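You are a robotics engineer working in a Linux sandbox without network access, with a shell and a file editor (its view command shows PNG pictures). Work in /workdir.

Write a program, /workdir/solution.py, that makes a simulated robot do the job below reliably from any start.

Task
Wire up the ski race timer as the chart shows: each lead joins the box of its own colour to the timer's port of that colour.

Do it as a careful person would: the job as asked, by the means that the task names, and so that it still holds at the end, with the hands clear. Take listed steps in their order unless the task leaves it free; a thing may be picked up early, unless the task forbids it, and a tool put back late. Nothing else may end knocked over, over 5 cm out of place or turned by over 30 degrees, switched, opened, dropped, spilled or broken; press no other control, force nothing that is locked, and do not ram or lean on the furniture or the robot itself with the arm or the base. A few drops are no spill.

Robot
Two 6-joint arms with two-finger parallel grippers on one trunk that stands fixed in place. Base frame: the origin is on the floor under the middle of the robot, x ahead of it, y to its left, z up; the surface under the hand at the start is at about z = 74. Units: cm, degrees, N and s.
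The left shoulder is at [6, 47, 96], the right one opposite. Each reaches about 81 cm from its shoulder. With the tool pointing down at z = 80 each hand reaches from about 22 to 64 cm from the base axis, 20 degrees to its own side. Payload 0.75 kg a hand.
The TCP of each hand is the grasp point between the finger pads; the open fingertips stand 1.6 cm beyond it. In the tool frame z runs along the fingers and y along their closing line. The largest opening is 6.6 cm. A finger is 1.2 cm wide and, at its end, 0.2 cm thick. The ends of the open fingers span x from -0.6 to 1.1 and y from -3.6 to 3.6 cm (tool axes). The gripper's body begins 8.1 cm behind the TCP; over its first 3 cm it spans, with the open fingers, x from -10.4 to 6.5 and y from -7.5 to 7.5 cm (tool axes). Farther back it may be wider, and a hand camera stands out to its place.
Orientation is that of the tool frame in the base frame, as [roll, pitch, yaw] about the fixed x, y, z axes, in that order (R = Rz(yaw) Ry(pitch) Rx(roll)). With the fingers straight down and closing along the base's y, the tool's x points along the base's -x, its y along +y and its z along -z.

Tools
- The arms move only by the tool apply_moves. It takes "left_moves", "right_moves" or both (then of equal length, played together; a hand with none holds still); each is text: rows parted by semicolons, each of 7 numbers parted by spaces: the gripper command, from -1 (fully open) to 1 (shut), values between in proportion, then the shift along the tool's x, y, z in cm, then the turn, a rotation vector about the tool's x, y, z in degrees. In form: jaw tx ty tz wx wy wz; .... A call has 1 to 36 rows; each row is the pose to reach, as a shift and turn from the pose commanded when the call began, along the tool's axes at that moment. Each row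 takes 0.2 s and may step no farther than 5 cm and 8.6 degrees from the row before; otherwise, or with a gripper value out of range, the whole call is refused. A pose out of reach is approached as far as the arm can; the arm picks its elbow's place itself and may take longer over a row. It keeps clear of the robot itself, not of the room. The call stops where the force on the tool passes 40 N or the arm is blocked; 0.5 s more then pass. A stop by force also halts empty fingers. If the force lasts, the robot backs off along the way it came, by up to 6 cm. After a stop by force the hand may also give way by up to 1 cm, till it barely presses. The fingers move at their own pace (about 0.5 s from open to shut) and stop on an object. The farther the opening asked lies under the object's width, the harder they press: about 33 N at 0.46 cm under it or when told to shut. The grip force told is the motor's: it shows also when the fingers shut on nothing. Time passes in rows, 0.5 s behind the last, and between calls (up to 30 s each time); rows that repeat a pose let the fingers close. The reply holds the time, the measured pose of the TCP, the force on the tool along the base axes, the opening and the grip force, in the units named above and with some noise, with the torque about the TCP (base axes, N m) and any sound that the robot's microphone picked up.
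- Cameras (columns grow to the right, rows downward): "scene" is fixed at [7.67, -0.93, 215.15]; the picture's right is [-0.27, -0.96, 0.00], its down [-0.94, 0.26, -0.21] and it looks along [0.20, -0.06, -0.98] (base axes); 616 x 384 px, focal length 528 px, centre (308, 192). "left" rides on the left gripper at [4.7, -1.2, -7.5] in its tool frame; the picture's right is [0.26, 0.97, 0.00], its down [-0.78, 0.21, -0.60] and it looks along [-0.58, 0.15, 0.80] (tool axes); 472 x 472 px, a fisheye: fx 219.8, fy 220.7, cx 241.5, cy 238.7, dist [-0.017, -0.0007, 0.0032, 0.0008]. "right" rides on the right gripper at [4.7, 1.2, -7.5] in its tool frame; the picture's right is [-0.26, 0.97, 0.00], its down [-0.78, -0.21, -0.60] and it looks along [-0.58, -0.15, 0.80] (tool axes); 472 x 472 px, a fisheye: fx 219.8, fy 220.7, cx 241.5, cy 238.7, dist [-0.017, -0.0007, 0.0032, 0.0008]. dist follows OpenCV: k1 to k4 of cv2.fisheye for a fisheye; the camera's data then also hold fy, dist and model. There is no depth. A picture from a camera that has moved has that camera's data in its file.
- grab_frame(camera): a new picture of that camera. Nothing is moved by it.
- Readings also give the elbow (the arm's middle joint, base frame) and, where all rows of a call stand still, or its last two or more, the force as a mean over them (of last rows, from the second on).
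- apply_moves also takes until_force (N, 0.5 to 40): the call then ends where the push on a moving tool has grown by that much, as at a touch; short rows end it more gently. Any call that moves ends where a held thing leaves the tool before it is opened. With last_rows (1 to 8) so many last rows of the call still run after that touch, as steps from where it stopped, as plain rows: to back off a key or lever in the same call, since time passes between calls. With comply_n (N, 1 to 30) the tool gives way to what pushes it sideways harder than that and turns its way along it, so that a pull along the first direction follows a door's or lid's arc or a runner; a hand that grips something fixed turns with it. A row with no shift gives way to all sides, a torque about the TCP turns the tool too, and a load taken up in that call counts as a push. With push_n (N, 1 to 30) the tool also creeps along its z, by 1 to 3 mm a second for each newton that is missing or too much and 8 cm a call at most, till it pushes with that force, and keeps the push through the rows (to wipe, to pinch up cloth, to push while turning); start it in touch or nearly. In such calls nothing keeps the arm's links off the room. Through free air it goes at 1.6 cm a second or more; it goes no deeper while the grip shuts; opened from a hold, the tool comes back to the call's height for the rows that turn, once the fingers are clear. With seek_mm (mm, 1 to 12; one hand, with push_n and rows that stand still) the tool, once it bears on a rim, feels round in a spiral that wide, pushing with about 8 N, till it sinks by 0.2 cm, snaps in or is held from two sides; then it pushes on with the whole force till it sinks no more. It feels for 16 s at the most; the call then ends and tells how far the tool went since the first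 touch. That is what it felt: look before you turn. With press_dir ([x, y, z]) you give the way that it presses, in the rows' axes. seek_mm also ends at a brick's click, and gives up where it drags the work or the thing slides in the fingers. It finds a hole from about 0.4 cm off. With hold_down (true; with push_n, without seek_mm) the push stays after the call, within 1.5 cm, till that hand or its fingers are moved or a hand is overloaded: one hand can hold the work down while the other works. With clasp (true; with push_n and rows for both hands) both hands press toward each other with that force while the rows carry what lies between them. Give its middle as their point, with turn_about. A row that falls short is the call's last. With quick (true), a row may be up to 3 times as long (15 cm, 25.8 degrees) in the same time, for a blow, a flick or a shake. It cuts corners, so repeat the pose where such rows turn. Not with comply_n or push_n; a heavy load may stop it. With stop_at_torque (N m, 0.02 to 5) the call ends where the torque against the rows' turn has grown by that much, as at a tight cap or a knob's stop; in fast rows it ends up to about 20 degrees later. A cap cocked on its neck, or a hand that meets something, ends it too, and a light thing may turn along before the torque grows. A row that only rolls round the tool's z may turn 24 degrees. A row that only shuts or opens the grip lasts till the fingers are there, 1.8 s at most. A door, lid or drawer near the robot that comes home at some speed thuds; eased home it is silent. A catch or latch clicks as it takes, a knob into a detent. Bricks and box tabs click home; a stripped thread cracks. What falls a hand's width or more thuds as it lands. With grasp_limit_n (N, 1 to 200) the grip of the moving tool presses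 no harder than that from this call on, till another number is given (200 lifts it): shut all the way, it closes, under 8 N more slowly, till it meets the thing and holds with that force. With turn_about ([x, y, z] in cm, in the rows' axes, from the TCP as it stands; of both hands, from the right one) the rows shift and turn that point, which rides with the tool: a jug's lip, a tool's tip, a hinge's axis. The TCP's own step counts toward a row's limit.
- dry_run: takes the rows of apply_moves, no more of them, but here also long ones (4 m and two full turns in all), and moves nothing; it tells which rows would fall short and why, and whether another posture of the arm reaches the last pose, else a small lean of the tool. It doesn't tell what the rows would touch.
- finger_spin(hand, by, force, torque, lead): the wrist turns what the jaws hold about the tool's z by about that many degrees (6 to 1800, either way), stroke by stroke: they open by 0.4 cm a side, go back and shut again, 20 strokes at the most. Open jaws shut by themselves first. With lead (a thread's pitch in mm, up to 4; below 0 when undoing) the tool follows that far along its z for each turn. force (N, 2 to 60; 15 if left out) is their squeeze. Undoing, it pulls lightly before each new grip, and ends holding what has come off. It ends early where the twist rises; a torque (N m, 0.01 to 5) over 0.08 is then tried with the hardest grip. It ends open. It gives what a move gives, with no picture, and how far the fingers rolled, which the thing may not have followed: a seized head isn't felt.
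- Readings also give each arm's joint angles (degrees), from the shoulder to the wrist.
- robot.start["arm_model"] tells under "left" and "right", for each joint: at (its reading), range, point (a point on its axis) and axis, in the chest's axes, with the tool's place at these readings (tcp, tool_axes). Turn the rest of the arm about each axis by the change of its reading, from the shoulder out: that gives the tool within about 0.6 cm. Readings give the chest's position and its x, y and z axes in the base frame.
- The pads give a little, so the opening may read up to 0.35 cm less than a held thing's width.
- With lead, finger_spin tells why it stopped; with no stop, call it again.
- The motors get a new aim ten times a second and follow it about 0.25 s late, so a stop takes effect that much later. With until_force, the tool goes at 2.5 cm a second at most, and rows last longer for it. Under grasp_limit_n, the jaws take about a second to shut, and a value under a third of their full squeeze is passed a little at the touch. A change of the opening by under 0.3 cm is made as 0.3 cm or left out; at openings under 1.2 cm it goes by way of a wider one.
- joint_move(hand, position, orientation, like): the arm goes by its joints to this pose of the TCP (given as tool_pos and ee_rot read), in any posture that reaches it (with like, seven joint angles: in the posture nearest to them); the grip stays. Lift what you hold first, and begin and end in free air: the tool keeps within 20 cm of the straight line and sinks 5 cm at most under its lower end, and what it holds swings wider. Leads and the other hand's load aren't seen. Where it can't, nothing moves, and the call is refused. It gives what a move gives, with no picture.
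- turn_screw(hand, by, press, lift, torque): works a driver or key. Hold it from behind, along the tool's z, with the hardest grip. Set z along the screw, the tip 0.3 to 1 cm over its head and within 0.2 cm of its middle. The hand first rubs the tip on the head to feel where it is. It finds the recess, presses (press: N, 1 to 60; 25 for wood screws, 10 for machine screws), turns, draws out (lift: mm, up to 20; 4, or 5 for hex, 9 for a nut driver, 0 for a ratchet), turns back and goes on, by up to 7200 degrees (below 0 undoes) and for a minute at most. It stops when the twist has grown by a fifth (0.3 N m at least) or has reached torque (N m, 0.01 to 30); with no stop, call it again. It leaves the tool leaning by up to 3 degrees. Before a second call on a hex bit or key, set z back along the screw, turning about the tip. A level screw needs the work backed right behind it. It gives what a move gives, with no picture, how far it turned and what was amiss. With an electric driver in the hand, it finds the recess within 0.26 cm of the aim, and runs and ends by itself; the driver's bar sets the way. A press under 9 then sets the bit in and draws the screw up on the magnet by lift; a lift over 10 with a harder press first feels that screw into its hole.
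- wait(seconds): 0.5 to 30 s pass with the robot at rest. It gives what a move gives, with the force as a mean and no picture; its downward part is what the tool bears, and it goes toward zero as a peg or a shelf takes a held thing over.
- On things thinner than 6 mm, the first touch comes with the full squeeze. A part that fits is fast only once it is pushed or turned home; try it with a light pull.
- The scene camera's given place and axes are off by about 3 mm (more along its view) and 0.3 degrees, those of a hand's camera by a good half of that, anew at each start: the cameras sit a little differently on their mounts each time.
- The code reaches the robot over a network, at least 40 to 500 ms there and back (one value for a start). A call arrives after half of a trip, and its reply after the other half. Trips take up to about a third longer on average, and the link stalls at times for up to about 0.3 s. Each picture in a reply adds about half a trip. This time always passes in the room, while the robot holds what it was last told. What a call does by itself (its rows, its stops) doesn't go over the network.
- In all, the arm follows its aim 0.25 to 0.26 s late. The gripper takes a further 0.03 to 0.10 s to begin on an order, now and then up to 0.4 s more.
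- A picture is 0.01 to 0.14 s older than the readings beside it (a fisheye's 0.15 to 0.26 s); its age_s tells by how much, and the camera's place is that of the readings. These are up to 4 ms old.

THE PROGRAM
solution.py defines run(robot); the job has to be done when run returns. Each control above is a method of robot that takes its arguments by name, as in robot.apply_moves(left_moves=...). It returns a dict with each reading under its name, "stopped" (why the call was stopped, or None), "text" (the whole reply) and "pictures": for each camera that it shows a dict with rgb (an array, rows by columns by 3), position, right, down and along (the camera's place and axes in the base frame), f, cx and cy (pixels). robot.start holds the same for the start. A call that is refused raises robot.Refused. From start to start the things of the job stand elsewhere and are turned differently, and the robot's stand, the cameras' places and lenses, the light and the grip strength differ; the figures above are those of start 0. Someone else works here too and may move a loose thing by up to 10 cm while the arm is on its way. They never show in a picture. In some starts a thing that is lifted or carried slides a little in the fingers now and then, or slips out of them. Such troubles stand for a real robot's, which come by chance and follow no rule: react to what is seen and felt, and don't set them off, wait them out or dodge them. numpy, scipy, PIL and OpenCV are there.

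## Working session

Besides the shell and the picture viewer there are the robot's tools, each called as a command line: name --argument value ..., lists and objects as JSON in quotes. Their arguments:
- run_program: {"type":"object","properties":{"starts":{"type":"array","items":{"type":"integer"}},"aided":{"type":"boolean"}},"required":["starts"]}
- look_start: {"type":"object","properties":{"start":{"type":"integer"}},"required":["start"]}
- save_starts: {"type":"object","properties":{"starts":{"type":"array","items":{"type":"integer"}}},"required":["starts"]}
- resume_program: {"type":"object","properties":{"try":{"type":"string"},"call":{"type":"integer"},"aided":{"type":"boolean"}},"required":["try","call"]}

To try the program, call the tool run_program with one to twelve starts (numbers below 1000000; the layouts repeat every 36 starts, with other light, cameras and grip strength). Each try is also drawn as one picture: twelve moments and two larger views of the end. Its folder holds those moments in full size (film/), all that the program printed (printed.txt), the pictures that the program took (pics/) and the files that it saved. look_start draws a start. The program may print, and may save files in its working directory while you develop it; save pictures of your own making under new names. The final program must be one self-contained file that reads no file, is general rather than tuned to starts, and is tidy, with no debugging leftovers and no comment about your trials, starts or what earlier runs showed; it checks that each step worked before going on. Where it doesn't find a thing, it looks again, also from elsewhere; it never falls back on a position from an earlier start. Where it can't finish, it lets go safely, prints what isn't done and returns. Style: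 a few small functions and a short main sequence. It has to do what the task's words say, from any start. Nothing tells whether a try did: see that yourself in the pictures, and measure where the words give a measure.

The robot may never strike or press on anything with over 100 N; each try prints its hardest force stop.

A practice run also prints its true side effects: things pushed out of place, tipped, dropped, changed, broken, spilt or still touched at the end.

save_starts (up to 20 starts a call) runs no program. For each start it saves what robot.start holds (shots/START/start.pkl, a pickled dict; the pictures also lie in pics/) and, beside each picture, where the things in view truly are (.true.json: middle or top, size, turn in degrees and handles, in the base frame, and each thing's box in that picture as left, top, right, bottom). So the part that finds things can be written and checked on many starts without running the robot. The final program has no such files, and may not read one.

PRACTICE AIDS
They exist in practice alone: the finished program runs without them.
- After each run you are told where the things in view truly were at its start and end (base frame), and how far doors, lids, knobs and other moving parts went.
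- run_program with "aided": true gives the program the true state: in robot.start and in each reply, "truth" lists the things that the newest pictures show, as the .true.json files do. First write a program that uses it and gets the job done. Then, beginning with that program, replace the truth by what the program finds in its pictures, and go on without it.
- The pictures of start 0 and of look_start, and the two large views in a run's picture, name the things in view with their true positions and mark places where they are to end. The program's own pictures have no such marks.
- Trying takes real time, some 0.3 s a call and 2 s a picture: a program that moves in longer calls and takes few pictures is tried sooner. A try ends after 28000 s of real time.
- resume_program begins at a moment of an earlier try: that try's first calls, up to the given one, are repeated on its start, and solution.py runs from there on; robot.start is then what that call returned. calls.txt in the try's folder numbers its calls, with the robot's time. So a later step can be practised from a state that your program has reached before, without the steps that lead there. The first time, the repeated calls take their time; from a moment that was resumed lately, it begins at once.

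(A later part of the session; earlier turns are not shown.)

View /workdir/runs/019_start2/film.png

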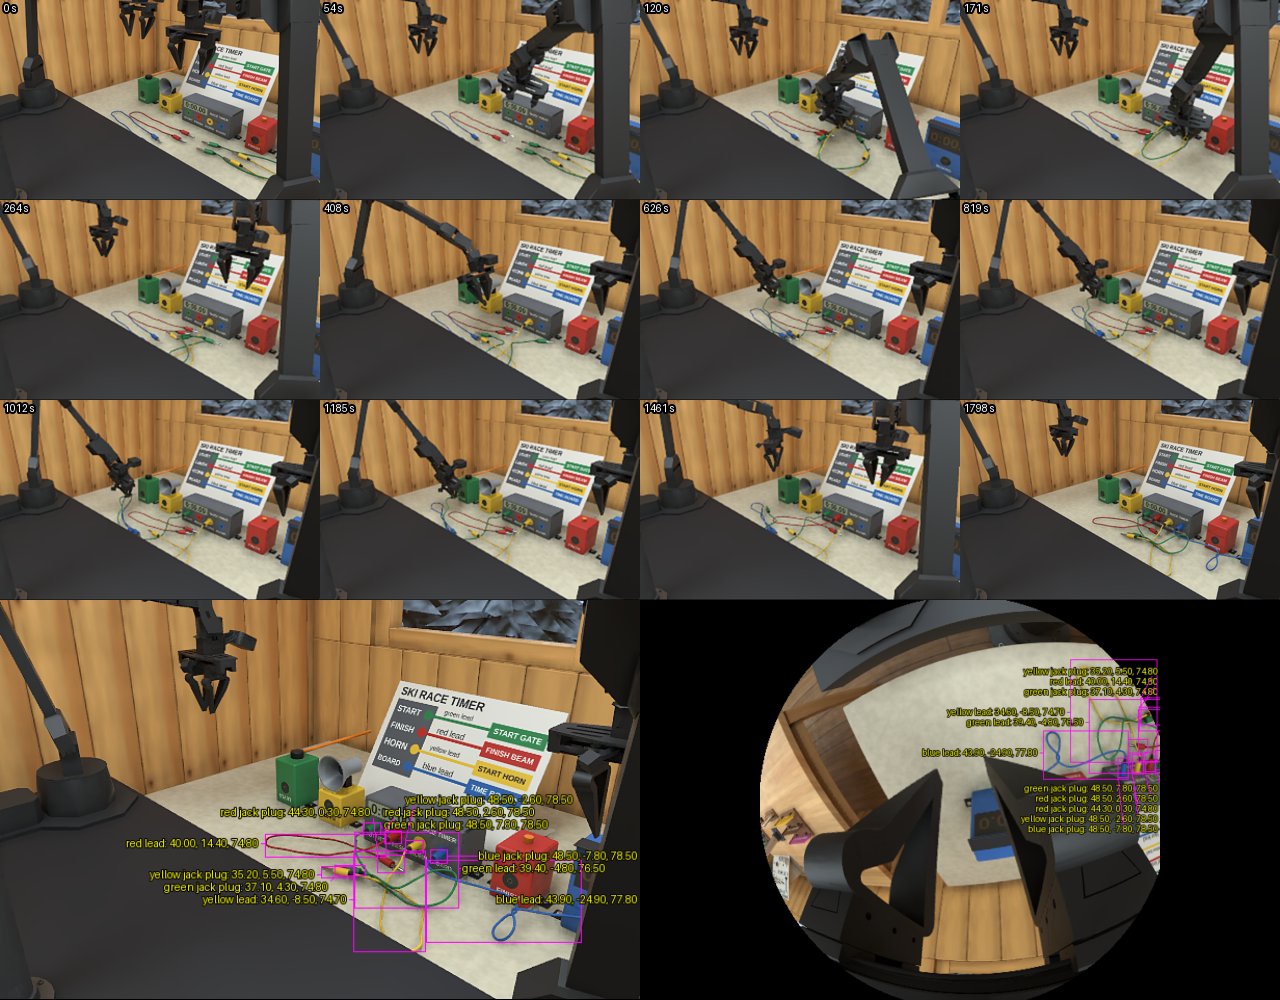

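```bash
cd /workdir && ls && wc -l src/*.py && cat src/10_base.py src/20_view.py src/30_arm.py
```

```text
build.sh
caltest.py
exp1.py
exp10.py
exp2.py
exp3.py
exp4.py
exp5.py
exp6.py
exp7.py
exp8.py
exp9.py
face.py
fitkin.py
geo.py
kin.py
layout.py
m2.py
m3.py
mont.py
off.py
old
ortho.py
pics
runs
sceneortho.py
sfm.py
shots
show.py
solution.py
src
start0
t1.py
t2.py
t3.py
t4.py
t5.py
t6.py
tri.py
u1.py
u2.py
u3.py
u4.py
v
z1.py
z2.py
z3.py
z4.py
z5.py
   77 src/10_base.py
   72 src/20_view.py
  138 src/30_arm.py
   67 src/40_cal.py
   90 src/50_find.py
   99 src/60_plan.py
  135 src/70_act.py
   47 src/80_main.py
   41 src/99_dev.py
  766 total
"""Wire up the ski race timer: each lead joins the box of its colour to the timer's port of that colour.

Lengths are in cm, angles in degrees, poses are 4 x 4 matrices in the base frame. A plug's pose has its
origin in the middle of the coloured body and its x axis along the pin; a socket's x axis points into it.
"""
import functools
import itertools

import cv2
import numpy as np
from numpy.linalg import inv, norm, solve
from scipy.ndimage import map_coordinates
from scipy.optimize import minimize
from scipy.spatial.transform import Rotation

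COLOURS = ("green", "blue", "red", "yellow")
TABLE = 74.0                                     # the table's height, until it is measured
SOCKET_HEIGHT, DISC = 4.5, 1.45                  # a socket over the table, the radius of the disc round it
RADIUS, HALF, BOOT, PIN = 0.725, 1.5, 1.045, 3.0  # a plug: its body's radius and half length, boot and pin
OPEN, AJAR = 6.6, 2.5                            # openings of the fingers
LEAN = 30                                        # of the fingers, out of the vertical toward a held plug's pin
JOINTS = [0, 1, 3, 4, 5, 6]                      # the joints that move, among the seven that are read
STIFFNESS = np.array([2.4, 4.5, 4.5, 1.4, 3, 1])  # of these joints, N m for a degree


class Trouble(Exception):
    """A step did not work."""


# ---------------------------------------------------------------- geometry

def twist(shift, turn=(0, 0, 0)):
    matrix = np.eye(4)
    matrix[:3, :3] = cv2.Rodrigues(np.radians(np.asarray(turn, float)))[0]
    matrix[:3, 3] = shift
    return matrix


def pose(position=(0, 0, 0), yaw=0.0, pitch=0.0, roll=0.0):
    """A pose whose x axis is turned left by yaw and up by pitch, and rolled about itself."""
    return twist(position, (0, 0, yaw)) @ twist(0, (0, -pitch, 0)) @ twist(0, (roll, 0, 0))


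def tool_pose(position=(0, 0, 0), yaw=0.0, lean=0.0, roll=0.0):
    """The tool with its camera facing yaw and its fingers leaning that way out of the vertical."""
    return pose(position, yaw, roll=roll) @ pose(pitch=lean) @ np.diag([-1.0, 1, -1, 1])


def turn_of(matrix):
    return Rotation.from_matrix(matrix[:3, :3]).as_rotvec(degrees=True)


def yaw_of(matrix):
    return np.degrees(np.arctan2(matrix[1, 0], matrix[0, 0]))


def apply(matrix, points):
    return np.asarray(points) @ matrix[:3, :3].T + matrix[:3, 3]


def grid(*ranges):
    return np.squeeze(np.stack(np.meshgrid(*ranges, indexing="ij"), -1))


def between(start, end):
    """Poses from start to end, without the start, no farther apart than a row may step."""
    shift, turn = end[:3, 3] - start[:3, 3], turn_of(inv(start) @ end)
    count = int(max(norm(shift) / 4.5, norm(turn) / 8)) + 1
    return [twist(shift * k / count) @ start @ twist(0, turn * k / count) for k in range(1, count + 1)]


def climb(score, steps):
    """The values near zero that give the highest score, searched with these first steps."""
    simplex = np.r_[np.zeros((1, len(steps))), np.eye(len(steps))]
    options = {"initial_simplex": simplex, "xatol": 0.02, "fatol": 1.0}
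    return minimize(lambda x: -score(x * steps), simplex[0], method="Nelder-Mead", options=options).x * steps


# ---------------------------------------------------------------- pictures

class View:
    """A hand camera's picture, with the posture it was taken in."""

    def __init__(self, arm, picture):
        self.arm, self.rgb, self.angles = arm, picture["rgb"], arm.angles()
        self.read = twist(picture["position"], turn_of(np.c_[picture["right"], picture["down"], picture["along"]]))
        self.centre = np.array([picture["cx"], picture["cy"]])
        self.focal = np.array([picture["f"], picture["fy"]])
        self.lens = [*picture["dist"][::-1], 1]
        self.pose = self.corrected(arm.error)

    def corrected(self, error):
        """The camera's pose, given the errors of the joints' readings and of the camera's mount."""
        change = self.arm.forward(self.angles + error[:6])[0] @ inv(self.arm.forward(self.angles)[0])
        return change @ self.read @ twist(error[6:9], error[9:])

    def pixels(self, points):
        local = apply(inv(self.pose), points)
        radius = np.hypot(local[..., 0], local[..., 1]) + 1e-9
        angle = np.arctan2(radius, local[..., 2])
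        return self.centre + self.focal * local[..., :2] * (angle * np.polyval(self.lens, angle ** 2) / radius)[..., None]

    def rays(self, pixels):
        """Directions in the camera's own axes."""
        flat = (pixels - self.centre) / self.focal
        angle = radius = norm(flat, axis=-1) + 1e-9
        for _ in range(6):
            angle = radius / np.polyval(self.lens, angle ** 2)
        return np.concatenate([flat * (np.sin(angle) / radius)[..., None], np.cos(angle)[..., None]], -1)

    def sample(self, image, points):
        """What an image of this view holds at a grid of points in the room."""
        return cv2.remap(image, self.pixels(points).astype(np.float32), None, cv2.INTER_LINEAR)

    def soft(self):
        return cv2.GaussianBlur(self.rgb.astype(np.float32), (0, 0), 0.7)

    def tints(self):
        """How strongly each pixel shows each of the colours, and, in a last layer, how dark it is."""
        r, g, b = np.moveaxis(self.soft / self.arm.white, 2, 0)
        top = np.maximum(np.maximum(r, g), b)
        excess = np.dstack([g - np.maximum(r, b), b - np.maximum(r, g), r - np.maximum(1.3 * g, b), np.minimum(r, g) - b])
        return np.dstack([excess / (top[..., None] + 0.15), 1 - 2 * top]).clip(0, 1).astype(np.float32)

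    def across(self, image, curves, reach):
        """By how much an image changes from the right to the left of curves in the room."""
        pixels = self.pixels(curves)
        along = np.gradient(pixels, axis=-2)
        normal = reach * along[..., ::-1] * (1, -1) / norm(along, axis=-1, keepdims=True)
        where = np.moveaxis(np.array([pixels + normal, pixels - normal])[..., ::-1], -1, 0)
        left, right = np.stack([map_coordinates(layer, where, order=1) for layer in np.moveaxis(image, 2, 0)], -1)
        return left - right

    def sharpness(self, curves, reach):
        """How well curves in the room lie on edges of the picture."""
        return np.sqrt(norm(self.across(self.soft, curves, reach), axis=-1) + 3).mean()


def mosaic(views, points, normal):
    """The tints of a plane, given as a grid of points, put together from the views that see it best."""
    total, weights = 0, 1e-12
    for view in views:
        ray = view.pose[:3, 3] - points
        weight = view.sample(view.arm.unhidden, points) * np.maximum(ray @ normal, 0) / norm(ray, axis=-1) ** 4
        total, weights = total + view.sample(view.tints, points) * weight[..., None], weights + weight
    return (total / weights[..., None]).astype(np.float32)


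# ---------------------------------------------------------------- the arms

class Arm:
    """One arm. It is given true poses and works out the commands that take it there."""

    def __init__(self, robot, hand):
        model, chest = robot.start["arm_model"][hand], np.array(robot.start["chest position"])
        self.robot, self.hand, self.reply = robot, hand, robot.start
        self.side = 1 if hand == "left" else -1
        self.zero, self.limits = np.array(model["at"])[JOINTS], np.array(model["range"])[JOINTS]
        self.points, self.axes = np.array(model["point"])[JOINTS] + chest, np.array(model["axis"])[JOINTS]
        self.axes /= norm(self.axes, axis=1, keepdims=True)
        self.rest = twist(model["tcp"] + chest, turn_of(np.array(model["tool_axes"]).T))
        self.error = np.zeros(12)                # of the six joints' readings, then of the camera's mount
        self.trail = np.zeros((2, 6))            # how far each joint trails its aim, turning back and forward
        self.command = self.unhidden = self.white = None
        self.opening = OPEN

    def forward(self, angles):
        """The tool's pose at these joint angles, and its Jacobian."""
        matrix, axes, points = np.eye(4), [], []
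        for axis, point, angle in zip(self.axes, self.points, angles - self.zero):
            axes.append(matrix[:3, :3] @ axis)
            points.append(apply(matrix, point))
            matrix = matrix @ twist(point, axis * angle) @ twist(-point)
        matrix = matrix @ self.rest
        return matrix, np.r_[np.cross(axes, matrix[:3, 3] - points).T, np.transpose(axes)]

    def inverse(self, target, angles):
        """The joint angles for a pose, searched from the given ones; None if it is out of reach."""
        for _ in range(30):
            matrix, jacobian = self.forward(angles)
            miss = np.r_[target[:3, 3] - matrix[:3, 3], np.radians(turn_of(target @ inv(matrix)))]
            step = np.degrees(solve(jacobian, miss))
            angles = angles + step / max(1, abs(step).max() / 40)
            if abs(step).max() < 0.02:
                return angles
        return None

    def posture(self, target):
        """The joint readings for a true pose, with elbow and wrist well bent; None if there are none."""
        wrist = apply(target @ inv(self.rest), self.points[4]) - self.points[1]
        if norm(wrist) > 58.5:
            return None
        heading = -np.degrees(np.arctan2(wrist[1], wrist[0]))
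        angles = self.inverse(target, np.array([heading, 15, 100, 0, 55, heading + yaw_of(-target)]))
        if angles is None:
            return None
        if angles[4] < 0:
            angles += (0, 0, 0, 180, -2 * angles[4], 180)
        angles = (angles + 180) % 360 - 180 - self.error[:6]
        free = (angles > self.limits[:, 0] + 6).all() and (angles < self.limits[:, 1] - 6).all()
        return angles if free and angles[4] > 14 and abs(angles[3]) < 140 else None

    def reading(self):
        turn = Rotation.from_euler("xyz", self.reply[self.hand + "_ee_rot"], degrees=True)
        return twist(self.reply[self.hand + "_tool_pos"], turn.as_rotvec(degrees=True))

    def angles(self):
        coarse = np.array(self.reply[self.hand + "_joint angles"])[JOINTS]
        fine = self.inverse(self.reading(), coarse)
        return coarse if fine is None or abs(fine - coarse).max() > 2 else fine

    def pose(self):
        return self.forward(self.angles() + self.error[:6])[0]

    def width(self):
        return self.reply[self.hand + "_width"]

    def look(self):
        return View(self, self.robot.grab_frame(camera=self.hand)["pictures"][self.hand])

    def play(self, aims):
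        """Send joint aims as rows, and tell whether they all ran."""
        commands = [self.command]
        for aim in aims:
            commands += between(commands[-1], self.forward(aim)[0])
        for first in range(1, len(commands), 36):
            steps = [inv(self.command) @ command for command in commands[first:first + 36]]
            rows = [(1 - 2 * self.opening / OPEN, *step[:3, 3], *turn_of(step)) for step in steps]
            text = ";".join(" ".join(f"{value:.4f}" for value in row) for row in rows)
            self.reply = self.robot.apply_moves(**{self.hand + "_moves": text})
            self.command = self.command @ steps[-1]
            if self.reply["stopped"]:
                self.command = self.reading()
                return False
        return True

    def jump(self, target):
        """Go to a pose in free air, whatever was commanded before."""
        angles = self.posture(target)
        self.command = self.forward(angles)[0]
        turn = Rotation.from_matrix(self.command[:3, :3]).as_euler("xyz", degrees=True)
        self.reply = self.robot.joint_move(hand=self.hand, position=self.command[:3, 3].tolist(),
                                           orientation=turn.tolist(), like=np.insert(angles, 2, 0).tolist())

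    def way(self, start, end, step):
        """Joint angles from one posture to another that take the TCP along a straight line."""
        first, last = self.forward(start)[0][:3, 3], self.forward(end)[0][:3, 3]
        count = int(max(norm(last - first) / step, abs(end - start).max() / (2.2 * step))) + 1
        for part in np.arange(1, count + 1) / count:
            angles = start + part * (end - start)
            for _ in range(4):
                matrix, jacobian = self.forward(angles)
                angles[:3] += np.degrees(solve(jacobian[:3, :3], first + part * (last - first) - matrix[:3, 3]))
            yield angles

    def lag(self):
        angles = self.angles()
        aim = self.inverse(self.command, angles)
        return np.zeros(6) if aim is None else aim - angles

    def move(self, *targets, step=3.0, learn=True):
        """Go through poses, aiming each joint ahead by as much as it has been seen to trail."""
        path, aims, lag = [self.angles()], [], self.lag()
        for target in targets:
            goal = self.posture(target)
            if goal is None:
                raise Trouble(f"the {self.hand} arm cannot reach a pose")
            start = path[-1]
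            for angles in self.way(start, goal, step):
                turn = angles - path[-1]
                lag = np.where(abs(turn) > 0.1, np.where(turn > 0, self.trail[1], self.trail[0]), lag)
                path.append(angles)
                aims.append(angles + lag)
        if not self.play(aims + aims[-1:]):
            raise Trouble(f"the {self.hand} arm was {self.reply['stopped']}")
        if learn:
            moved = (self.angles() - path[max(len(path) - 3, 0)]) * np.sign(turn)
            for joint in np.nonzero((moved > 0.15) & (abs(turn) > 0.1))[0]:
                side = int(turn[joint] > 0)
                self.trail[side, joint] += 0.7 * (self.lag()[joint].clip(-3.5, 1.5) - self.trail[side, joint])

    def grip(self, opening):
        self.opening = opening
        self.play([self.angles() + self.lag()] * 3)
```

```bash
cd /workdir && cat src/40_cal.py src/50_find.py
```

```text
# ---------------------------------------------------------------- calibration

SURVEY = (  # x, y, z, yaw, lean and roll of the left hand; the right one mirrors them
    (36, 20, 99, 0, 0, 0), (36, 18, 94, -80, 25, 0), (37, 14, 92, -45, 35, 12), (38, 8, 92, -10, 30, -12),
    (34, 4, 88, 0, 30, 0), (33, 14, 88, 15, 25, 15), (35, 24, 88, -20, 22, -10), (33, 33, 90, 10, 10, 0),
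    (36, 38, 94, -35, 25, 10), (34, 30, 100, -15, 15, 0))
PARK = (31, 38, 101, 0, 0, 0)


def station(arm, x, y, z, yaw, lean, roll):
    return tool_pose((x, arm.side * y, z), arm.side * yaw, lean, arm.side * roll)


def survey(arm):
    """Take pictures from many postures; learn from them what the gripper hides and what white looks like."""
    views = []
    for place in SURVEY:
        arm.move(station(arm, *place))
        views.append(arm.look())
    arm.move(station(arm, *PARK))
    brightness = np.percentile([view.soft.max(2) for view in views], 80, axis=0)
    arm.unhidden = cv2.erode((brightness > 0.5 * np.percentile(brightness, 85)).astype(np.uint8), np.ones((9, 9)))
    table = grid(np.arange(24, 42, 0.5), np.arange(-35, 35, 0.5), TABLE)
    seen = [view.sample(view.rgb, table)[view.sample(arm.unhidden, table) > 0] for view in views]
    arm.white = np.median(np.concatenate(seen), axis=0)
    return views


def matches(views):
    """Rays to the same details of the room in pairs of views: indices i, j and rays a, b."""
    sift, found, pairs = cv2.SIFT_create(1200, contrastThreshold=0.012), [], []
    for view in views:
        points, codes = sift.detectAndCompute(cv2.cvtColor(view.rgb, cv2.COLOR_RGB2GRAY), view.arm.unhidden)
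        found.append((view.rays(np.array([p.pt for p in points]) - 0.25), np.sqrt(codes / codes.sum(1, keepdims=True))))
    for i, j in itertools.combinations(range(len(views)), 2):
        likeness = found[i][1] @ found[j][1].T
        best, (second, first) = likeness.argmax(1), np.partition(likeness, -2, 1)[:, -2:].T
        sure = np.nonzero((likeness.argmax(0)[best] == np.arange(len(best))) & (1 - first < 0.55 * (1 - second)))[0]
        if len(sure) >= 15:
            pairs += [(i, j, found[i][0][k], found[j][0][best[k]]) for k in sure[:150]]
    return [np.array(column) for column in zip(*pairs)]


def calibrate(arms, views):
    """Find the errors of joint readings and camera mounts that make matching rays meet."""
    i, j, a, b = matches(views)

    def misses(errors):
        cameras = np.array([view.corrected(errors.reshape(2, 12)[arms.index(view.arm)]) for view in views])
        ray_a, ray_b = np.einsum("nij,nj->ni", cameras[i, :3, :3], a), np.einsum("nij,nj->ni", cameras[j, :3, :3], b)
        base = cameras[i, :3, 3] - cameras[j, :3, 3]
        normal_a, normal_b = np.cross(base, ray_a), np.cross(base, ray_b)
        return views[0].focal[0] * (normal_a * ray_b).sum(1) / np.sqrt((normal_a ** 2 + normal_b ** 2).sum(1) + 1e-6)

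    errors, spread = np.zeros(24), np.tile([1.2, 0.6, 0.6, 2, 2, 2] + [0.2] * 6, 2)
    for tolerance in (15, 15, 10, 6, 4, 2, 1, 1, 0.6, 0.6, 0.6, 0.6):
        miss = misses(errors)
        weight = 1 / np.hypot(1, miss / tolerance) / max(tolerance, 1)
        slope = np.array([(misses(errors + 1e-4 * unit) - miss) / 1e-4 * weight for unit in np.eye(24)])
        errors -= solve(slope @ slope.T + np.diag(spread ** -2.0), slope @ (miss * weight) + errors / spread ** 2)
    for arm, error in zip(arms, errors.reshape(2, 12)):
        arm.error = error
    for view in views:
        view.pose = view.corrected(view.arm.error)
    return np.mean(abs(miss) < 1)


# ---------------------------------------------------------------- finding sockets and plugs

def rim(socket):
    """The edge of the disc round a socket."""
    angle = np.linspace(0, 2 * np.pi, 36, endpoint=False)
    return apply(socket, DISC * np.c_[0 * angle, np.cos(angle), np.sin(angle)])


def fit_socket(views, socket, depth=True):
    """Shift a socket's pose till its disc lies on the edges in the pictures."""
    for reach in (2, 1):
        def score(shift):
            return sum(view.sharpness(rim(socket @ twist(shift * (depth, 1, 1))), reach) for view in views)
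        socket = socket @ twist(climb(score, np.full(3, 0.06 * reach)) * (depth, 1, 1))
    return socket


def find_sockets(views):
    """For each colour the poses of the timer's port (a coloured disc) and of the box's socket (a dark one)."""
    xs, ys, zs = np.arange(38, 62, 0.5), np.arange(-56, 56, 0.25), TABLE + np.arange(1, 8.5, 0.25)
    radius = norm(grid(*[np.arange(-2.25, 2.3, 0.25)] * 2), axis=-1)
    disc, ring = (radius > 0.4) & (radius < 1.3), (radius > 1.6) & (radius < 2.2)
    kernel = disc / disc.sum() - ring / ring.sum()
    scores = np.array([cv2.filter2D(mosaic(views, grid(x, ys, zs), (-1, 0, 0)), -1, kernel)[:, 8:-8] for x in xs])
    sockets = {}
    for (layer, colour), (kind, sign) in itertools.product(enumerate(COLOURS), (("port", 1), ("box", -1))):
        i, j, k = np.unravel_index(np.argmax(sign * scores[..., layer]), scores.shape[:3])
        socket = pose((xs[i], ys[j], zs[k + 8]))
        clear = [view for view in views if view.sample(view.arm.unhidden, rim(socket)[None]).all()]
        facing = sorted(clear, key=lambda view: -np.ptp(view.pixels(rim(socket)), axis=0).prod())
        sockets[colour, kind] = fit_socket(facing[:8], socket)
    x, y, _ = np.transpose([socket[:3, 3] for socket in sockets.values()])
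    return {key: pose(socket[:3, 3], -np.degrees(np.polyfit(y, x, 1)[0])) for key, socket in sockets.items()}


def zone(yaw, back, front, inner, outer):
    """A kernel that averages a map of 0.2 cm cells over strips beside the axis of a plug with this yaw."""
    along, aside, _ = np.moveaxis(apply(pose(yaw=-yaw), grid(*[np.arange(-25, 26) * 0.2] * 2, 0)), 2, 0)
    inside = (along > back) & (along < front) & (abs(aside) >= inner) & (abs(aside) < outer)
    return inside / inside.sum()


def find_plugs(tints, points, colour):
    """The two likeliest loose plugs of a colour in a map of the table, as scores and poses."""
    tint, dark, scores = tints[..., COLOURS.index(colour)], tints[..., -1], []
    for yaw in range(0, 360, 10):
        body, flanks, pin = zone(yaw, -1.3, 1.3, 0, 0.55), zone(yaw, -1.3, 1.3, 1.1, 1.6), zone(yaw, 2.2, 4.2, 0, 0.5)
        boot, cord = zone(yaw, -2.45, -1.8, 0, 0.3), zone(yaw, -4, -2.8, 0, 0.5)
        shape = cv2.filter2D(tint, -1, body - flanks - pin + (cord - boot) / 2, borderType=cv2.BORDER_CONSTANT)
        scores.append(np.minimum(shape + 0.3 * cv2.filter2D(dark, -1, boot - pin), 2 * cv2.filter2D(tint, -1, body - flanks)))
    best, yaws, plugs = np.max(scores, axis=0), 10 * np.argmax(scores, axis=0), []
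    for _ in range(2):
        cell = np.unravel_index(best.argmax(), best.shape)
        plugs.append((best[cell], pose(points[cell], yaws[cell])))
        local = apply(inv(plugs[-1][1]), points)
        best[np.hypot(local[..., 0] / 3.2, local[..., 1] / 1.5) < 1] = 0
    return plugs


def outline(view, plug):
    """The edges of a plug's coloured parts as a view from behind sees them, each with the colour on its left."""
    eye, part = apply(inv(plug), view.pose[:3, 3]), np.linspace(-1, 1, 9)
    up, side = np.arctan2(eye[2], eye[1]), np.arccos(RADIUS / max(norm(eye[1:]), RADIUS))
    end, edge = HALF - DIM[0], RADIUS - DIM[1]
    curves = [(1.3 * part, RADIUS + DIM[2], side), (-1.3 * part, RADIUS + DIM[2], -side), (end, edge, -1.2 * part),
              (-end, edge, 2.0 - 0.3 * part), (-end, edge, -2.0 - 0.3 * part),
              (-HALF, DIM[3], 1.5 * part), (-HALF - BOOT - DIM[5], DIM[4], -0.9 * part)]
    return apply(plug, [np.stack(np.broadcast_arrays(x, r * np.cos(up + a), r * np.sin(up + a)), -1) for x, r, a in curves])


DIM = [0.04, 0.02, 0, 0.43, 0.26, 0]


def fit_plug(view, plug, colour, freedom):
    """Move a plug's pose till its outline fits a picture; freedom is the spread of x, y, z, yaw and pitch."""
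    image = (view.soft / view.arm.white @ HUES[COLOURS.index(colour)])[..., None]

    def score(change, reach):
        edges = view.across(image, outline(view, plug @ pose(change[:3], *change[3:])), reach)
        return np.sqrt(np.maximum(edges + 0.01, 0)).mean() - 0.002 * norm(change / freedom) ** 2

    tries = np.random.default_rng(0).normal(size=(500, 5)) * freedom * np.linspace(0, 1, 500)[:, None]
    change = max(tries, key=lambda change: score(change, 5))
    for reach in (4, 2, 1):
        change = change + climb(lambda step: score(change + step, reach), reach * np.array([0.04, 0.03, 0.03, 0.6, 0.8]))
    return plug @ pose(change[:3], *change[3:]), score(change, 2)


HUES = np.array([(-0.7, 1, -0.3), (-0.7, -0.3, 1), (1, -0.6, -0.4), (0.6, 0.4, -1)])
```

```bash
cd /workdir && cat src/60_plan.py src/70_act.py src/80_main.py src/99_dev.py build.sh off.py
```

```text
# ---------------------------------------------------------------- planning

EDGES = (  # of one side of the gripper with its fingers ajar, in the tool's axes; the first is the fingertip's
    ((-0.5, 1.45, 1.5), (0.95, 1.45, 1.5)), ((-0.5, 1.45, 1.5), (-2.8, 3.7, -4.5)), ((0.95, 1.45, 1.5), (2.8, 3.7, -4.5)),
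    ((-3, 7.5, -8), (2.5, 7.5, -8)), ((-3, 0, -8), (-3, 7.5, -8)), ((2.5, 0, -8), (2.5, 7.5, -8)),
    ((-10.4, 2.4, -10), (-3, 2.4, -12)), ((6.5, 2.4, -8.2), (5, 2.4, -7.3)), ((3.5, 3, -10), (3.5, 3, -22)))
GRIPPER = np.concatenate([np.linspace(*edge, 8) * (1, side, 1) for edge in EDGES for side in (1, -1)])
STYLES = sorted(itertools.product((LEAN, 10, -10), (0, 12, -12, 24, -24), (0, 180)), key=lambda s: abs(s[1]))
BEST_STYLE = (LEAN, 0, 0)                        # lean, roll and yaw of the tool on a plug that is to be plugged in


class Bench:
    """The table with its row of boxes, and what has been plugged in so far."""

    def __init__(self, sockets):
        self.sockets, self.done = sockets, []
        self.row = sockets[COLOURS[0], "port"]
        self.height = np.mean([socket[2, 3] for socket in sockets.values()]) - SOCKET_HEIGHT
        self.front = min(socket[0, 3] for socket in sockets.values())

    def map(self, views, xs, ys):
        """The tints at the height of lying plugs, and the points that they belong to."""
        points = grid(np.arange(*xs, 0.2), np.arange(*ys, 0.2), self.height + RADIUS)
        before_boxes = apply(inv(self.row), points)[..., :1] < -0.7
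        return mosaic(views, points, (0, 0, 1)) * before_boxes, points

    def clearance(self, tool):
        """How far the gripper stays from the boxes, from plugs that are in and from the robot's stand."""
        points = apply(tool, GRIPPER)
        height, before = points[:, 2] - self.height, -apply(inv(self.row), points)[:, 0]
        tall = np.any([abs(points[:, 1] - self.sockets[c, "box"][1, 3]) < 8.5 for c in ("green", "yellow", "blue")], axis=0)
        gaps = [np.maximum(before - 2 * tall * (height > 7), height - 11 - 5.5 * tall), np.maximum(points[:, 0] - 18, height - 10)]
        for key in self.done:
            local = apply(inv(self.sockets[key]), points)
            gaps.append(np.maximum(-local[:, 0] - 4, norm(local[:, 1:], axis=1) - RADIUS))
        return np.min(gaps)

    def can_grasp(self, arm, plug, style):
        tool = grasp(plug, style)
        return self.clearance(tool) > 0.7 and all(arm.posture(raised(tool, by)) is not None for by in (13, 0, 6))


def raised(tool, by):
    return twist((0, 0, by)) @ tool


def grasp(plug, style):
    """The tool's pose round a lying plug, its fingertips on the table."""
    lean, roll, yaw = style
    tool = tool_pose(plug[:3, 3], yaw_of(plug) + yaw, lean, roll)
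    too_low = plug[2, 3] - RADIUS - apply(tool, GRIPPER[:16])[:, 2].min()
    return tool @ twist((0, 0, too_low / tool[2, 2]))


HELD = inv(grasp(pose(), BEST_STYLE))            # where a plug is meant to lie in the hand


def offered(socket, held, depth, left=0.0, up=0.0, pitch=0.0):
    """The tool's pose that holds the pin's tip this deep in a socket."""
    return socket @ pose((depth - HALF - PIN, left, up), pitch=pitch) @ inv(held)


STAND_OFF = (-6.5, 0, 2, -12)                    # depth, left, up and pitch from where plug and socket are measured


def rolled(arm, socket):
    """The socket's pose, rolled about its axis so that this arm can work it; None if it cannot."""
    for roll in (0, 8, -8, 16, -16, 24, -24):
        turned = socket @ pose(roll=roll * arm.side)
        postures = [arm.posture(offered(turned, HELD, *place)) for place in ((PIN + 0.5,), (0,), (-3, 0, 1), STAND_OFF)]
        if all(angles is not None for angles in postures) and np.ptp(postures, axis=0).max() < 75:
            return turned
    return None


def free_spots(bench, tints, points):
    """Poses in which a plug could be laid down, the freest first."""
    clutter, spots = tints[..., :-1].max(2), []
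    for yaw in (0, 45, -45, 90, -90):
        cover = cv2.filter2D(clutter, -1, zone(yaw, -2, 2, 0, 2.5) + zone(yaw, -4.5, 4.9, 0, 1.5))
        for point, covered in zip(points[::10, ::10].reshape(-1, 3), cover[::10, ::10].ravel()):
            if 27 < point[0] < bench.front - 8 and abs(point[1]) < 25:
                spots.append((covered + 0.0005 * abs(point[1]), len(spots), pose(point, yaw)))
    return [spot for _, _, spot in sorted(spots)]


def plan(bench, arms, able, plugs, spots):
    """An arm, a plug and a style of grasp; also a spot, if the plug must first be laid there for an able arm."""
    for arm, plug in itertools.product(able, plugs):
        if bench.can_grasp(arm, plug, BEST_STYLE):
            return arm, plug, BEST_STYLE, None
    for style, plug, arm in itertools.product(STYLES, plugs, arms):
        if bench.can_grasp(arm, plug, style):
            for spot in spots:
                if any(bench.can_grasp(other, spot, BEST_STYLE) for other in able) and bench.can_grasp(arm, spot, style):
                    return arm, plug, style, spot
    raise Trouble("no plug lies where it can be grasped")


# ---------------------------------------------------------------- handling plugs

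LOOKOUTS = ((40, 17, 101, 0, 0, 0), (35, 24, 97, -50, 5, 0), (38, 32, 99, 20, 0, 0))


def look_around(arms, bench, attempt):
    """A map of the table, seen by both hands."""
    views = []
    for arm in sorted(arms, key=lambda arm: arm.side * arm.pose()[1, 3]):
        arm.opening = OPEN
        arm.move(station(arm, *LOOKOUTS[attempt % len(LOOKOUTS)]))
        views.append(arm.look())
    return bench.map(views, (19, bench.front + 2), (-55, 55))


def check_held(arm):
    if not 1.0 < arm.width() < 1.6:
        raise Trouble(f"the {arm.hand} hand holds no plug")


def pick(arm, bench, plug, colour, style):
    """Look at a lying plug from close by, grasp it and lift it."""
    arm.move(raised(grasp(plug, style), 13), raised(grasp(plug, style), 6))
    view, (x, y, _) = arm.look(), plug[:3, 3]
    seen = find_plugs(*bench.map([view], (x - 7, x + 7), (y - 7, y + 7)), colour)
    score, close = min(seen, key=lambda found: norm(found[1][:3, 3] - plug[:3, 3]) - 5 * found[0])
    close, fit = fit_plug(view, close, colour, np.array([0.3, 0.2, 0.1, 4, 2]))
    dbg("  close look", ncall(arm.robot), round(score, 2), round(fit, 2), plug[:3, 3], close[:3, 3], round(yaw_of(plug)), round(yaw_of(close)), "pitch", np.degrees(close[2, 0]).round(1))
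    close[2, 3] = plug[2, 3]
    if score < 0.15 or not bench.can_grasp(arm, close, style):
        raise Trouble("the plug is no longer where it was seen")
    tool, arm.opening = grasp(close, style), AJAR
    for height in (3.5, 2.4, 1.7):
        arm.move(raised(tool, height))
        dbg("   descend", height, (inv(close) @ arm.pose())[:3, 3] - (inv(close) @ raised(tool, height))[:3, 3])
    arm.move(raised(tool, -0.3), step=1, learn=False)
    dbg("   down", (inv(close) @ arm.pose())[:3, 3] - (inv(close) @ tool)[:3, 3], arm.reply[arm.hand + "_contact_force"])
    arm.grip(0)
    dbg("   width", arm.width(), ncall(arm.robot))
    check_held(arm)
    arm.move(raised(tool, 7), step=2)
    check_held(arm)


def carry(arm, bench, target):
    """Take a held plug to a pose, in a lane that keeps clear of the boxes and of the robot's stand."""
    ends = [arm.pose(), target.copy()]
    for end in ends:
        end[0, 3], end[2, 3] = np.clip(end[0, 3], 30, bench.front - 11), bench.height + 9.5
    arm.move(*[end for end in ends if arm.posture(end) is not None], target)
    check_held(arm)


def lay_down(arm, bench, tool):
    carry(arm, bench, raised(tool, 4))
    arm.move(raised(tool, 1.2))
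    arm.move(raised(tool, 0.1), step=1, learn=False)
    arm.grip(AJAR)
    arm.move(raised(tool, 13))


def press(arm, socket, force, target=None, sweep=(0, 0, 0)):
    """Push straight into a socket: each soft joint is aimed ahead by just what its share of the force takes."""
    angles = arm.angles() if target is None else arm.posture(target)
    jacobian = arm.forward(angles)[1]
    turn = solve(jacobian, np.r_[socket[:3, 0], 0, 0, 0])
    trail = np.where(turn > 0, arm.trail[1], arm.trail[0]) if force else arm.trail.mean(0)
    aim = angles + trail + force / 100 * socket[:3, 0] @ jacobian[:3] / STIFFNESS
    arm.play([aim + (0, 0, 0, 0, 0, roll) for roll in sweep])
    check_held(arm)


def tip_in(arm, socket, held):
    """Where the pin's tip is: how deep in the socket, how far to its left and above it."""
    return apply(inv(socket) @ arm.pose() @ held, (HALF + PIN, 0, 0))


def measure(arm, bench, socket, colour):
    """Bring the plug before the socket; find the socket's pose and the plug's pose in the hand in one picture."""
    carry(arm, bench, offered(socket, HELD, *STAND_OFF))
    view = arm.look()
    plug, fit = fit_plug(view, arm.pose() @ HELD, colour, np.array([0.5, 0.15, 0.25, 1.5, 7]))
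    held, seen = inv(arm.pose()) @ plug, fit_socket([view], socket, depth=False)
    dbg("  measure", ncall(arm.robot), round(fit, 2), "held", (inv(HELD) @ held)[:3, 3], turn_of(inv(HELD) @ held), "socket", (inv(socket) @ seen)[:3, 3], "q", arm.angles())
    return seen, held


def find_hole(arm, socket, held, spread):
    """Set the tip on the socket a little above its hole, then sweep it from side to side and down till it is in."""
    for depth, up in ((-3.5, 1.2), (-2.2, 0.6), (-1.4, 0.25), (-0.9, 0.1), (-0.5, 0)):
        arm.move(offered(socket, held, depth, 0, spread + up))
        dbg("   near", depth, tip_in(arm, socket, held))
    dbg("   pic", arm.look() and ncall(arm.robot), arm.trail[0], arm.trail[1])
    for depth in (-0.15, 0.2, 0.5):
        arm.move(offered(socket, held, depth, 0, spread), learn=False)
        dbg("   touch", depth, tip_in(arm, socket, held), arm.reply[arm.hand + "_contact_force"])
        if tip_in(arm, socket, held)[0] < depth - 0.2:
            break
    for up in np.arange(spread, -2.5 * spread, -0.07):
        target = offered(socket, held, tip_in(arm, socket, held)[0], 0, up)
        press(arm, socket, 4, target, 16 * spread * np.array([0, 0.5, 1, 0.5, 0, -0.5, -1, -0.5, 0, 0]))
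        dbg("   sweep", ncall(arm.robot), round(up, 2), tip_in(arm, socket, held), arm.reply[arm.hand + "_contact_force"])
        if tip_in(arm, socket, held)[0] > 0.65:
            return True
    return False


def push_home(arm, socket, held):
    """Push harder and harder until the plug snaps in."""
    force = 8
    for _ in range(16):
        before = tip_in(arm, socket, held)[0]
        press(arm, socket, force)
        dbg("   push", ncall(arm.robot), force, tip_in(arm, socket, held), turn_of(inv(socket) @ arm.pose() @ held), arm.reply[arm.hand + "_contact_force"], arm.width(), arm.reply.get("heard"))
        if "snap" in arm.reply["text"]:
            return True
        if tip_in(arm, socket, held)[0] < before + 0.35:
            force = min(force + 4, 36)
    return False


def plug_in(arm, bench, socket, colour):
    for spread in (0.15, 0.25, 0.35):
        seen, held = measure(arm, bench, socket, colour)
        if find_hole(arm, seen, held, spread):
            home = push_home(arm, seen, held)
            press(arm, seen, 0)
            arm.grip(AJAR)
            back = arm.pose() @ twist((0, 0, -6))
            arm.move(back, raised(back, 9), step=2)
            return home
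        arm.move(offered(seen, held, -3, 0, 1))
    raise Trouble("the pin did not find the hole")


# ---------------------------------------------------------------- the job

def connect(arms, bench, colour, kind):
    """Put a loose plug of a colour into the timer's port or the box's socket."""
    sockets = {arm: rolled(arm, bench.sockets[colour, kind]) for arm in arms}
    able = sorted((arm for arm in arms if sockets[arm] is not None), key=lambda arm: abs(sockets[arm][2, 1]))
    failures = 0
    for _ in range(8):
        tints, points = look_around(arms, bench, failures)
        found = find_plugs(tints, points, colour)[:2 - sum(key[0] == colour for key in bench.done)]
        dbg("##", colour, kind, ncall(arms[0].robot), [(round(float(s), 2), p[:2, 3].round(1).tolist(), round(yaw_of(p))) for s, p in found], [(a.hand, round(np.degrees(sockets[a][2, 1]))) for a in able])
        try:
            arm, plug, style, spot = plan(bench, arms, able, [plug for score, plug in found if score > 0.12], free_spots(bench, tints, points))
            dbg("  plan", arm.hand, plug[:2, 3], style, None if spot is None else (spot[:2, 3], yaw_of(spot)))
            other = arms[1 - arms.index(arm)]
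            other.move(station(other, *PARK))
            pick(arm, bench, plug, colour, style)
            if spot is not None:
                lay_down(arm, bench, grasp(spot, style))
            else:
                if plug_in(arm, bench, sockets[arm], colour):
                    bench.done.append((colour, kind))
                return
        except Trouble as trouble:
            dbg("  TROUBLE", trouble, ncall(arms[0].robot))
            failures += 1
            for arm in arms:
                arm.grip(AJAR)
                arm.move(raised(arm.pose(), max(0, 90 - arm.pose()[2, 3])))


def run(robot):
    arms = [Arm(robot, "left"), Arm(robot, "right")]
    for arm in arms:
        arm.jump(station(arm, *PARK))
    views = survey(arms[0]) + survey(arms[1])
    quality = calibrate(arms, views)
    bench = Bench(find_sockets(views))
    dbg("cal", quality, arms[0].error, arms[1].error, "height", bench.height, {k: s[:3, 3].round(2).tolist() for k, s in bench.sockets.items()})
    table = bench.map(views, (19, bench.front + 2), (-55, 55))
    for colour in sorted(COLOURS, key=lambda colour: -max(plug[0, 3] for _, plug in find_plugs(*table, colour))):
        for kind in ("port", "box"):
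            connect(arms, bench, colour, kind)
    for arm in arms:
        arm.move(station(arm, *PARK))
    print("done", len(bench.done))

# ======== development wrapper
import pickle as _pk, time as _time, os as _os, traceback as _tb
np.set_printoptions(precision=2, suppress=True, linewidth=200)
_LOGF = None
def dbg(*a):
    if _LOGF: print(*a, file=_LOGF, flush=True)
class _Spy:
    def __init__(s, robot, replay=None):
        s.r = robot; s.Refused = robot.Refused; s.log = []; s.replay = replay
        s.start = replay[0] if replay else robot.start
    def __getattr__(s, name):
        def call(**kw):
            n = len(s.log)
            if s.replay and n < len(s.replay[1]):
                nm, k0, r = s.replay[1][n]
                if nm != name: dbg('REPLAY MISMATCH', n, nm, name)
            else:
                try: r = getattr(s.r, name)(**kw)
                except s.Refused as e:
                    dbg('REFUSED', name, e); s.log.append((name, kw, e)); raise
            s.log.append((name, kw, r))
            if isinstance(r, Exception): raise r
            if r.get('stopped'): dbg('  call', n + 1, name, 'stopped:', r['stopped'])
            return r
        return call
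def ncall(robot): return len(robot.log)
_run = run
def run(robot):
    global _LOGF
    _LOGF = open('dbg.txt', 'w')
    replay = None
    if _REPLAY:
        st, lg = _pk.load(open(_REPLAY[0] + '/log.pkl', 'rb')); replay = (st, lg[:_REPLAY[1]])
    spy = _Spy(robot, replay); t = _time.time()
    try: _run(spy)
    except Exception:
        dbg(_tb.format_exc()); raise
    finally:
        dbg('real time', round(_time.time() - t), 'calls', len(spy.log))
        _pk.dump((spy.start, [(a, b, str(c) if isinstance(c, Exception) else c) for a, b, c in spy.log]), open('log.pkl', 'wb'))
#!/bin/bash
# build.sh [replay-run call] : development build;  build.sh final : the final program
cd /workdir
if [ "$1" = final ]; then cat src/[1-8]*.py | grep -v '^ *dbg(' > solution.py; python3 -c "import solution"; exit; fi
{ cat src/[1-8]*.py $EXTRA; if [ -n "$1" ]; then echo "_REPLAY=('$(ls -d /workdir/runs/$1*)',$2)"; else echo "_REPLAY=None"; fi; cat src/99_dev.py; } > solution.py
python3 -c "import solution"
"""offline helper: load a run's log and rebuild arms and views"""
import pickle,sys,glob,time,os
exec(''.join(open(f).read() for f in sorted(glob.glob('/workdir/src/[1-8]*.py'))),globals())
np.set_printoptions(precision=2, suppress=True, linewidth=200)
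def dbg(*a): print(*a)
class Fake:
    def __init__(s,st): s.start=st
def rundir(run): return glob.glob(f'/workdir/runs/{run}*')[0]
def load(run,ncal=20,cal=True):
    d=rundir(run);st,lg=pickle.load(open(d+'/log.pkl','rb'))
    rob=Fake(st);arms=[Arm(rob,'left'),Arm(rob,'right')];views=[]
    for n,(nm,kw,r) in enumerate(lg):
        if not isinstance(r,dict): continue
        if nm=='grab_frame':
            if kw['camera']=='scene': continue
            a=arms[kw['camera']=='right'];v=View(a,r['pictures'][a.hand]);v.n=n+1;v.reply=a.reply;views.append(v)
        else:
            for a in arms: a.reply=r
    for a in arms:
        vs=iter([v for v in views[:ncal] if v.arm is a]);a.move=lambda *x,**k:None;a.look=lambda:next(vs);survey(a);del a.move,a.look
    if cal:
        f=d+'/err.pkl'
        if os.path.exists(f):
            for a,e in zip(arms,pickle.load(open(f,'rb'))): a.error=e
        else:
            print(calibrate(arms,views[:ncal])); pickle.dump([a.error for a in arms],open(f,'wb'))
        for v in views: v.pose=v.corrected(v.arm.error)
    return arms,views,lg
def tile(ims,cols,out='/workdir/v/a.png',sc=1):
    ims=[cv2.resize(i,None,fx=sc,fy=sc,interpolation=cv2.INTER_CUBIC) if sc!=1 else i for i in ims]
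    ims=[np.dstack([i]*3) if i.ndim==2 else i for i in ims]
    H=max(i.shape[0] for i in ims);W=max(i.shape[1] for i in ims)
    ims=[np.pad(i,((0,H-i.shape[0]+2),(0,W-i.shape[1]+2),(0,0))) for i in ims]
    while len(ims)%cols: ims.append(ims[0]*0)
    cv2.imwrite(out,np.clip(np.vstack([np.hstack(ims[i:i+cols]) for i in range(0,len(ims),cols)]),0,255).astype(np.uint8)[...,::-1])
def draw(v,curves,sc=4,r=60,text=None):
    px=np.concatenate([v.pixels(c).reshape(-1,2) for c in curves]);c=np.clip(np.round((px.min(0)+px.max(0))/2).astype(int),0,470)
    im=cv2.resize(np.pad((255*(v.rgb/255.)**.6).astype(np.uint8),((r,r),(r,r),(0,0)))[c[1]:c[1]+2*r,c[0]:c[0]+2*r],None,fx=sc,fy=sc,interpolation=cv2.INTER_CUBIC)
    for p in px: cv2.circle(im,tuple(np.round((p-c+r+.5)*sc-.5).astype(int).tolist()),1,(0,255,255),-1)
    im=im[::-1,::-1].copy()
    cv2.putText(im,str(text if text is not None else getattr(v,'n','')),(3,14),0,.5,(255,255,255),1)
    return im
def scatter(xy,xr,yr,size=(900,700),col=None,gridstep=None,rad=1):
    im=np.full((size[1],size[0],3),255,np.uint8)
    f=lambda p:(int((p[0]-xr[0])/(xr[1]-xr[0])*size[0]),int((yr[1]-p[1])/(yr[1]-yr[0])*size[1]))
    gx,gy=gridstep or (5,5)
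    for x in np.arange(np.ceil(min(xr)/gx)*gx,max(xr),gx): cv2.line(im,f((x,yr[0])),f((x,yr[1])),(220,220,220));cv2.putText(im,f'{x:.3g}',(f((x,0))[0],size[1]-5),0,.4,0)
    for y in np.arange(np.ceil(min(yr)/gy)*gy,max(yr),gy): cv2.line(im,f((xr[0],y)),f((xr[1],y)),(220,220,220));cv2.putText(im,f'{y:.3g}',(2,f((0,y))[1]),0,.4,0)
    for k,p in enumerate(xy):
        if np.isfinite(p).all() and abs(np.array(p)).max()<1e4: cv2.circle(im,f(p),rad,(200,0,0) if col is None else col[k],-1)
    return im
```

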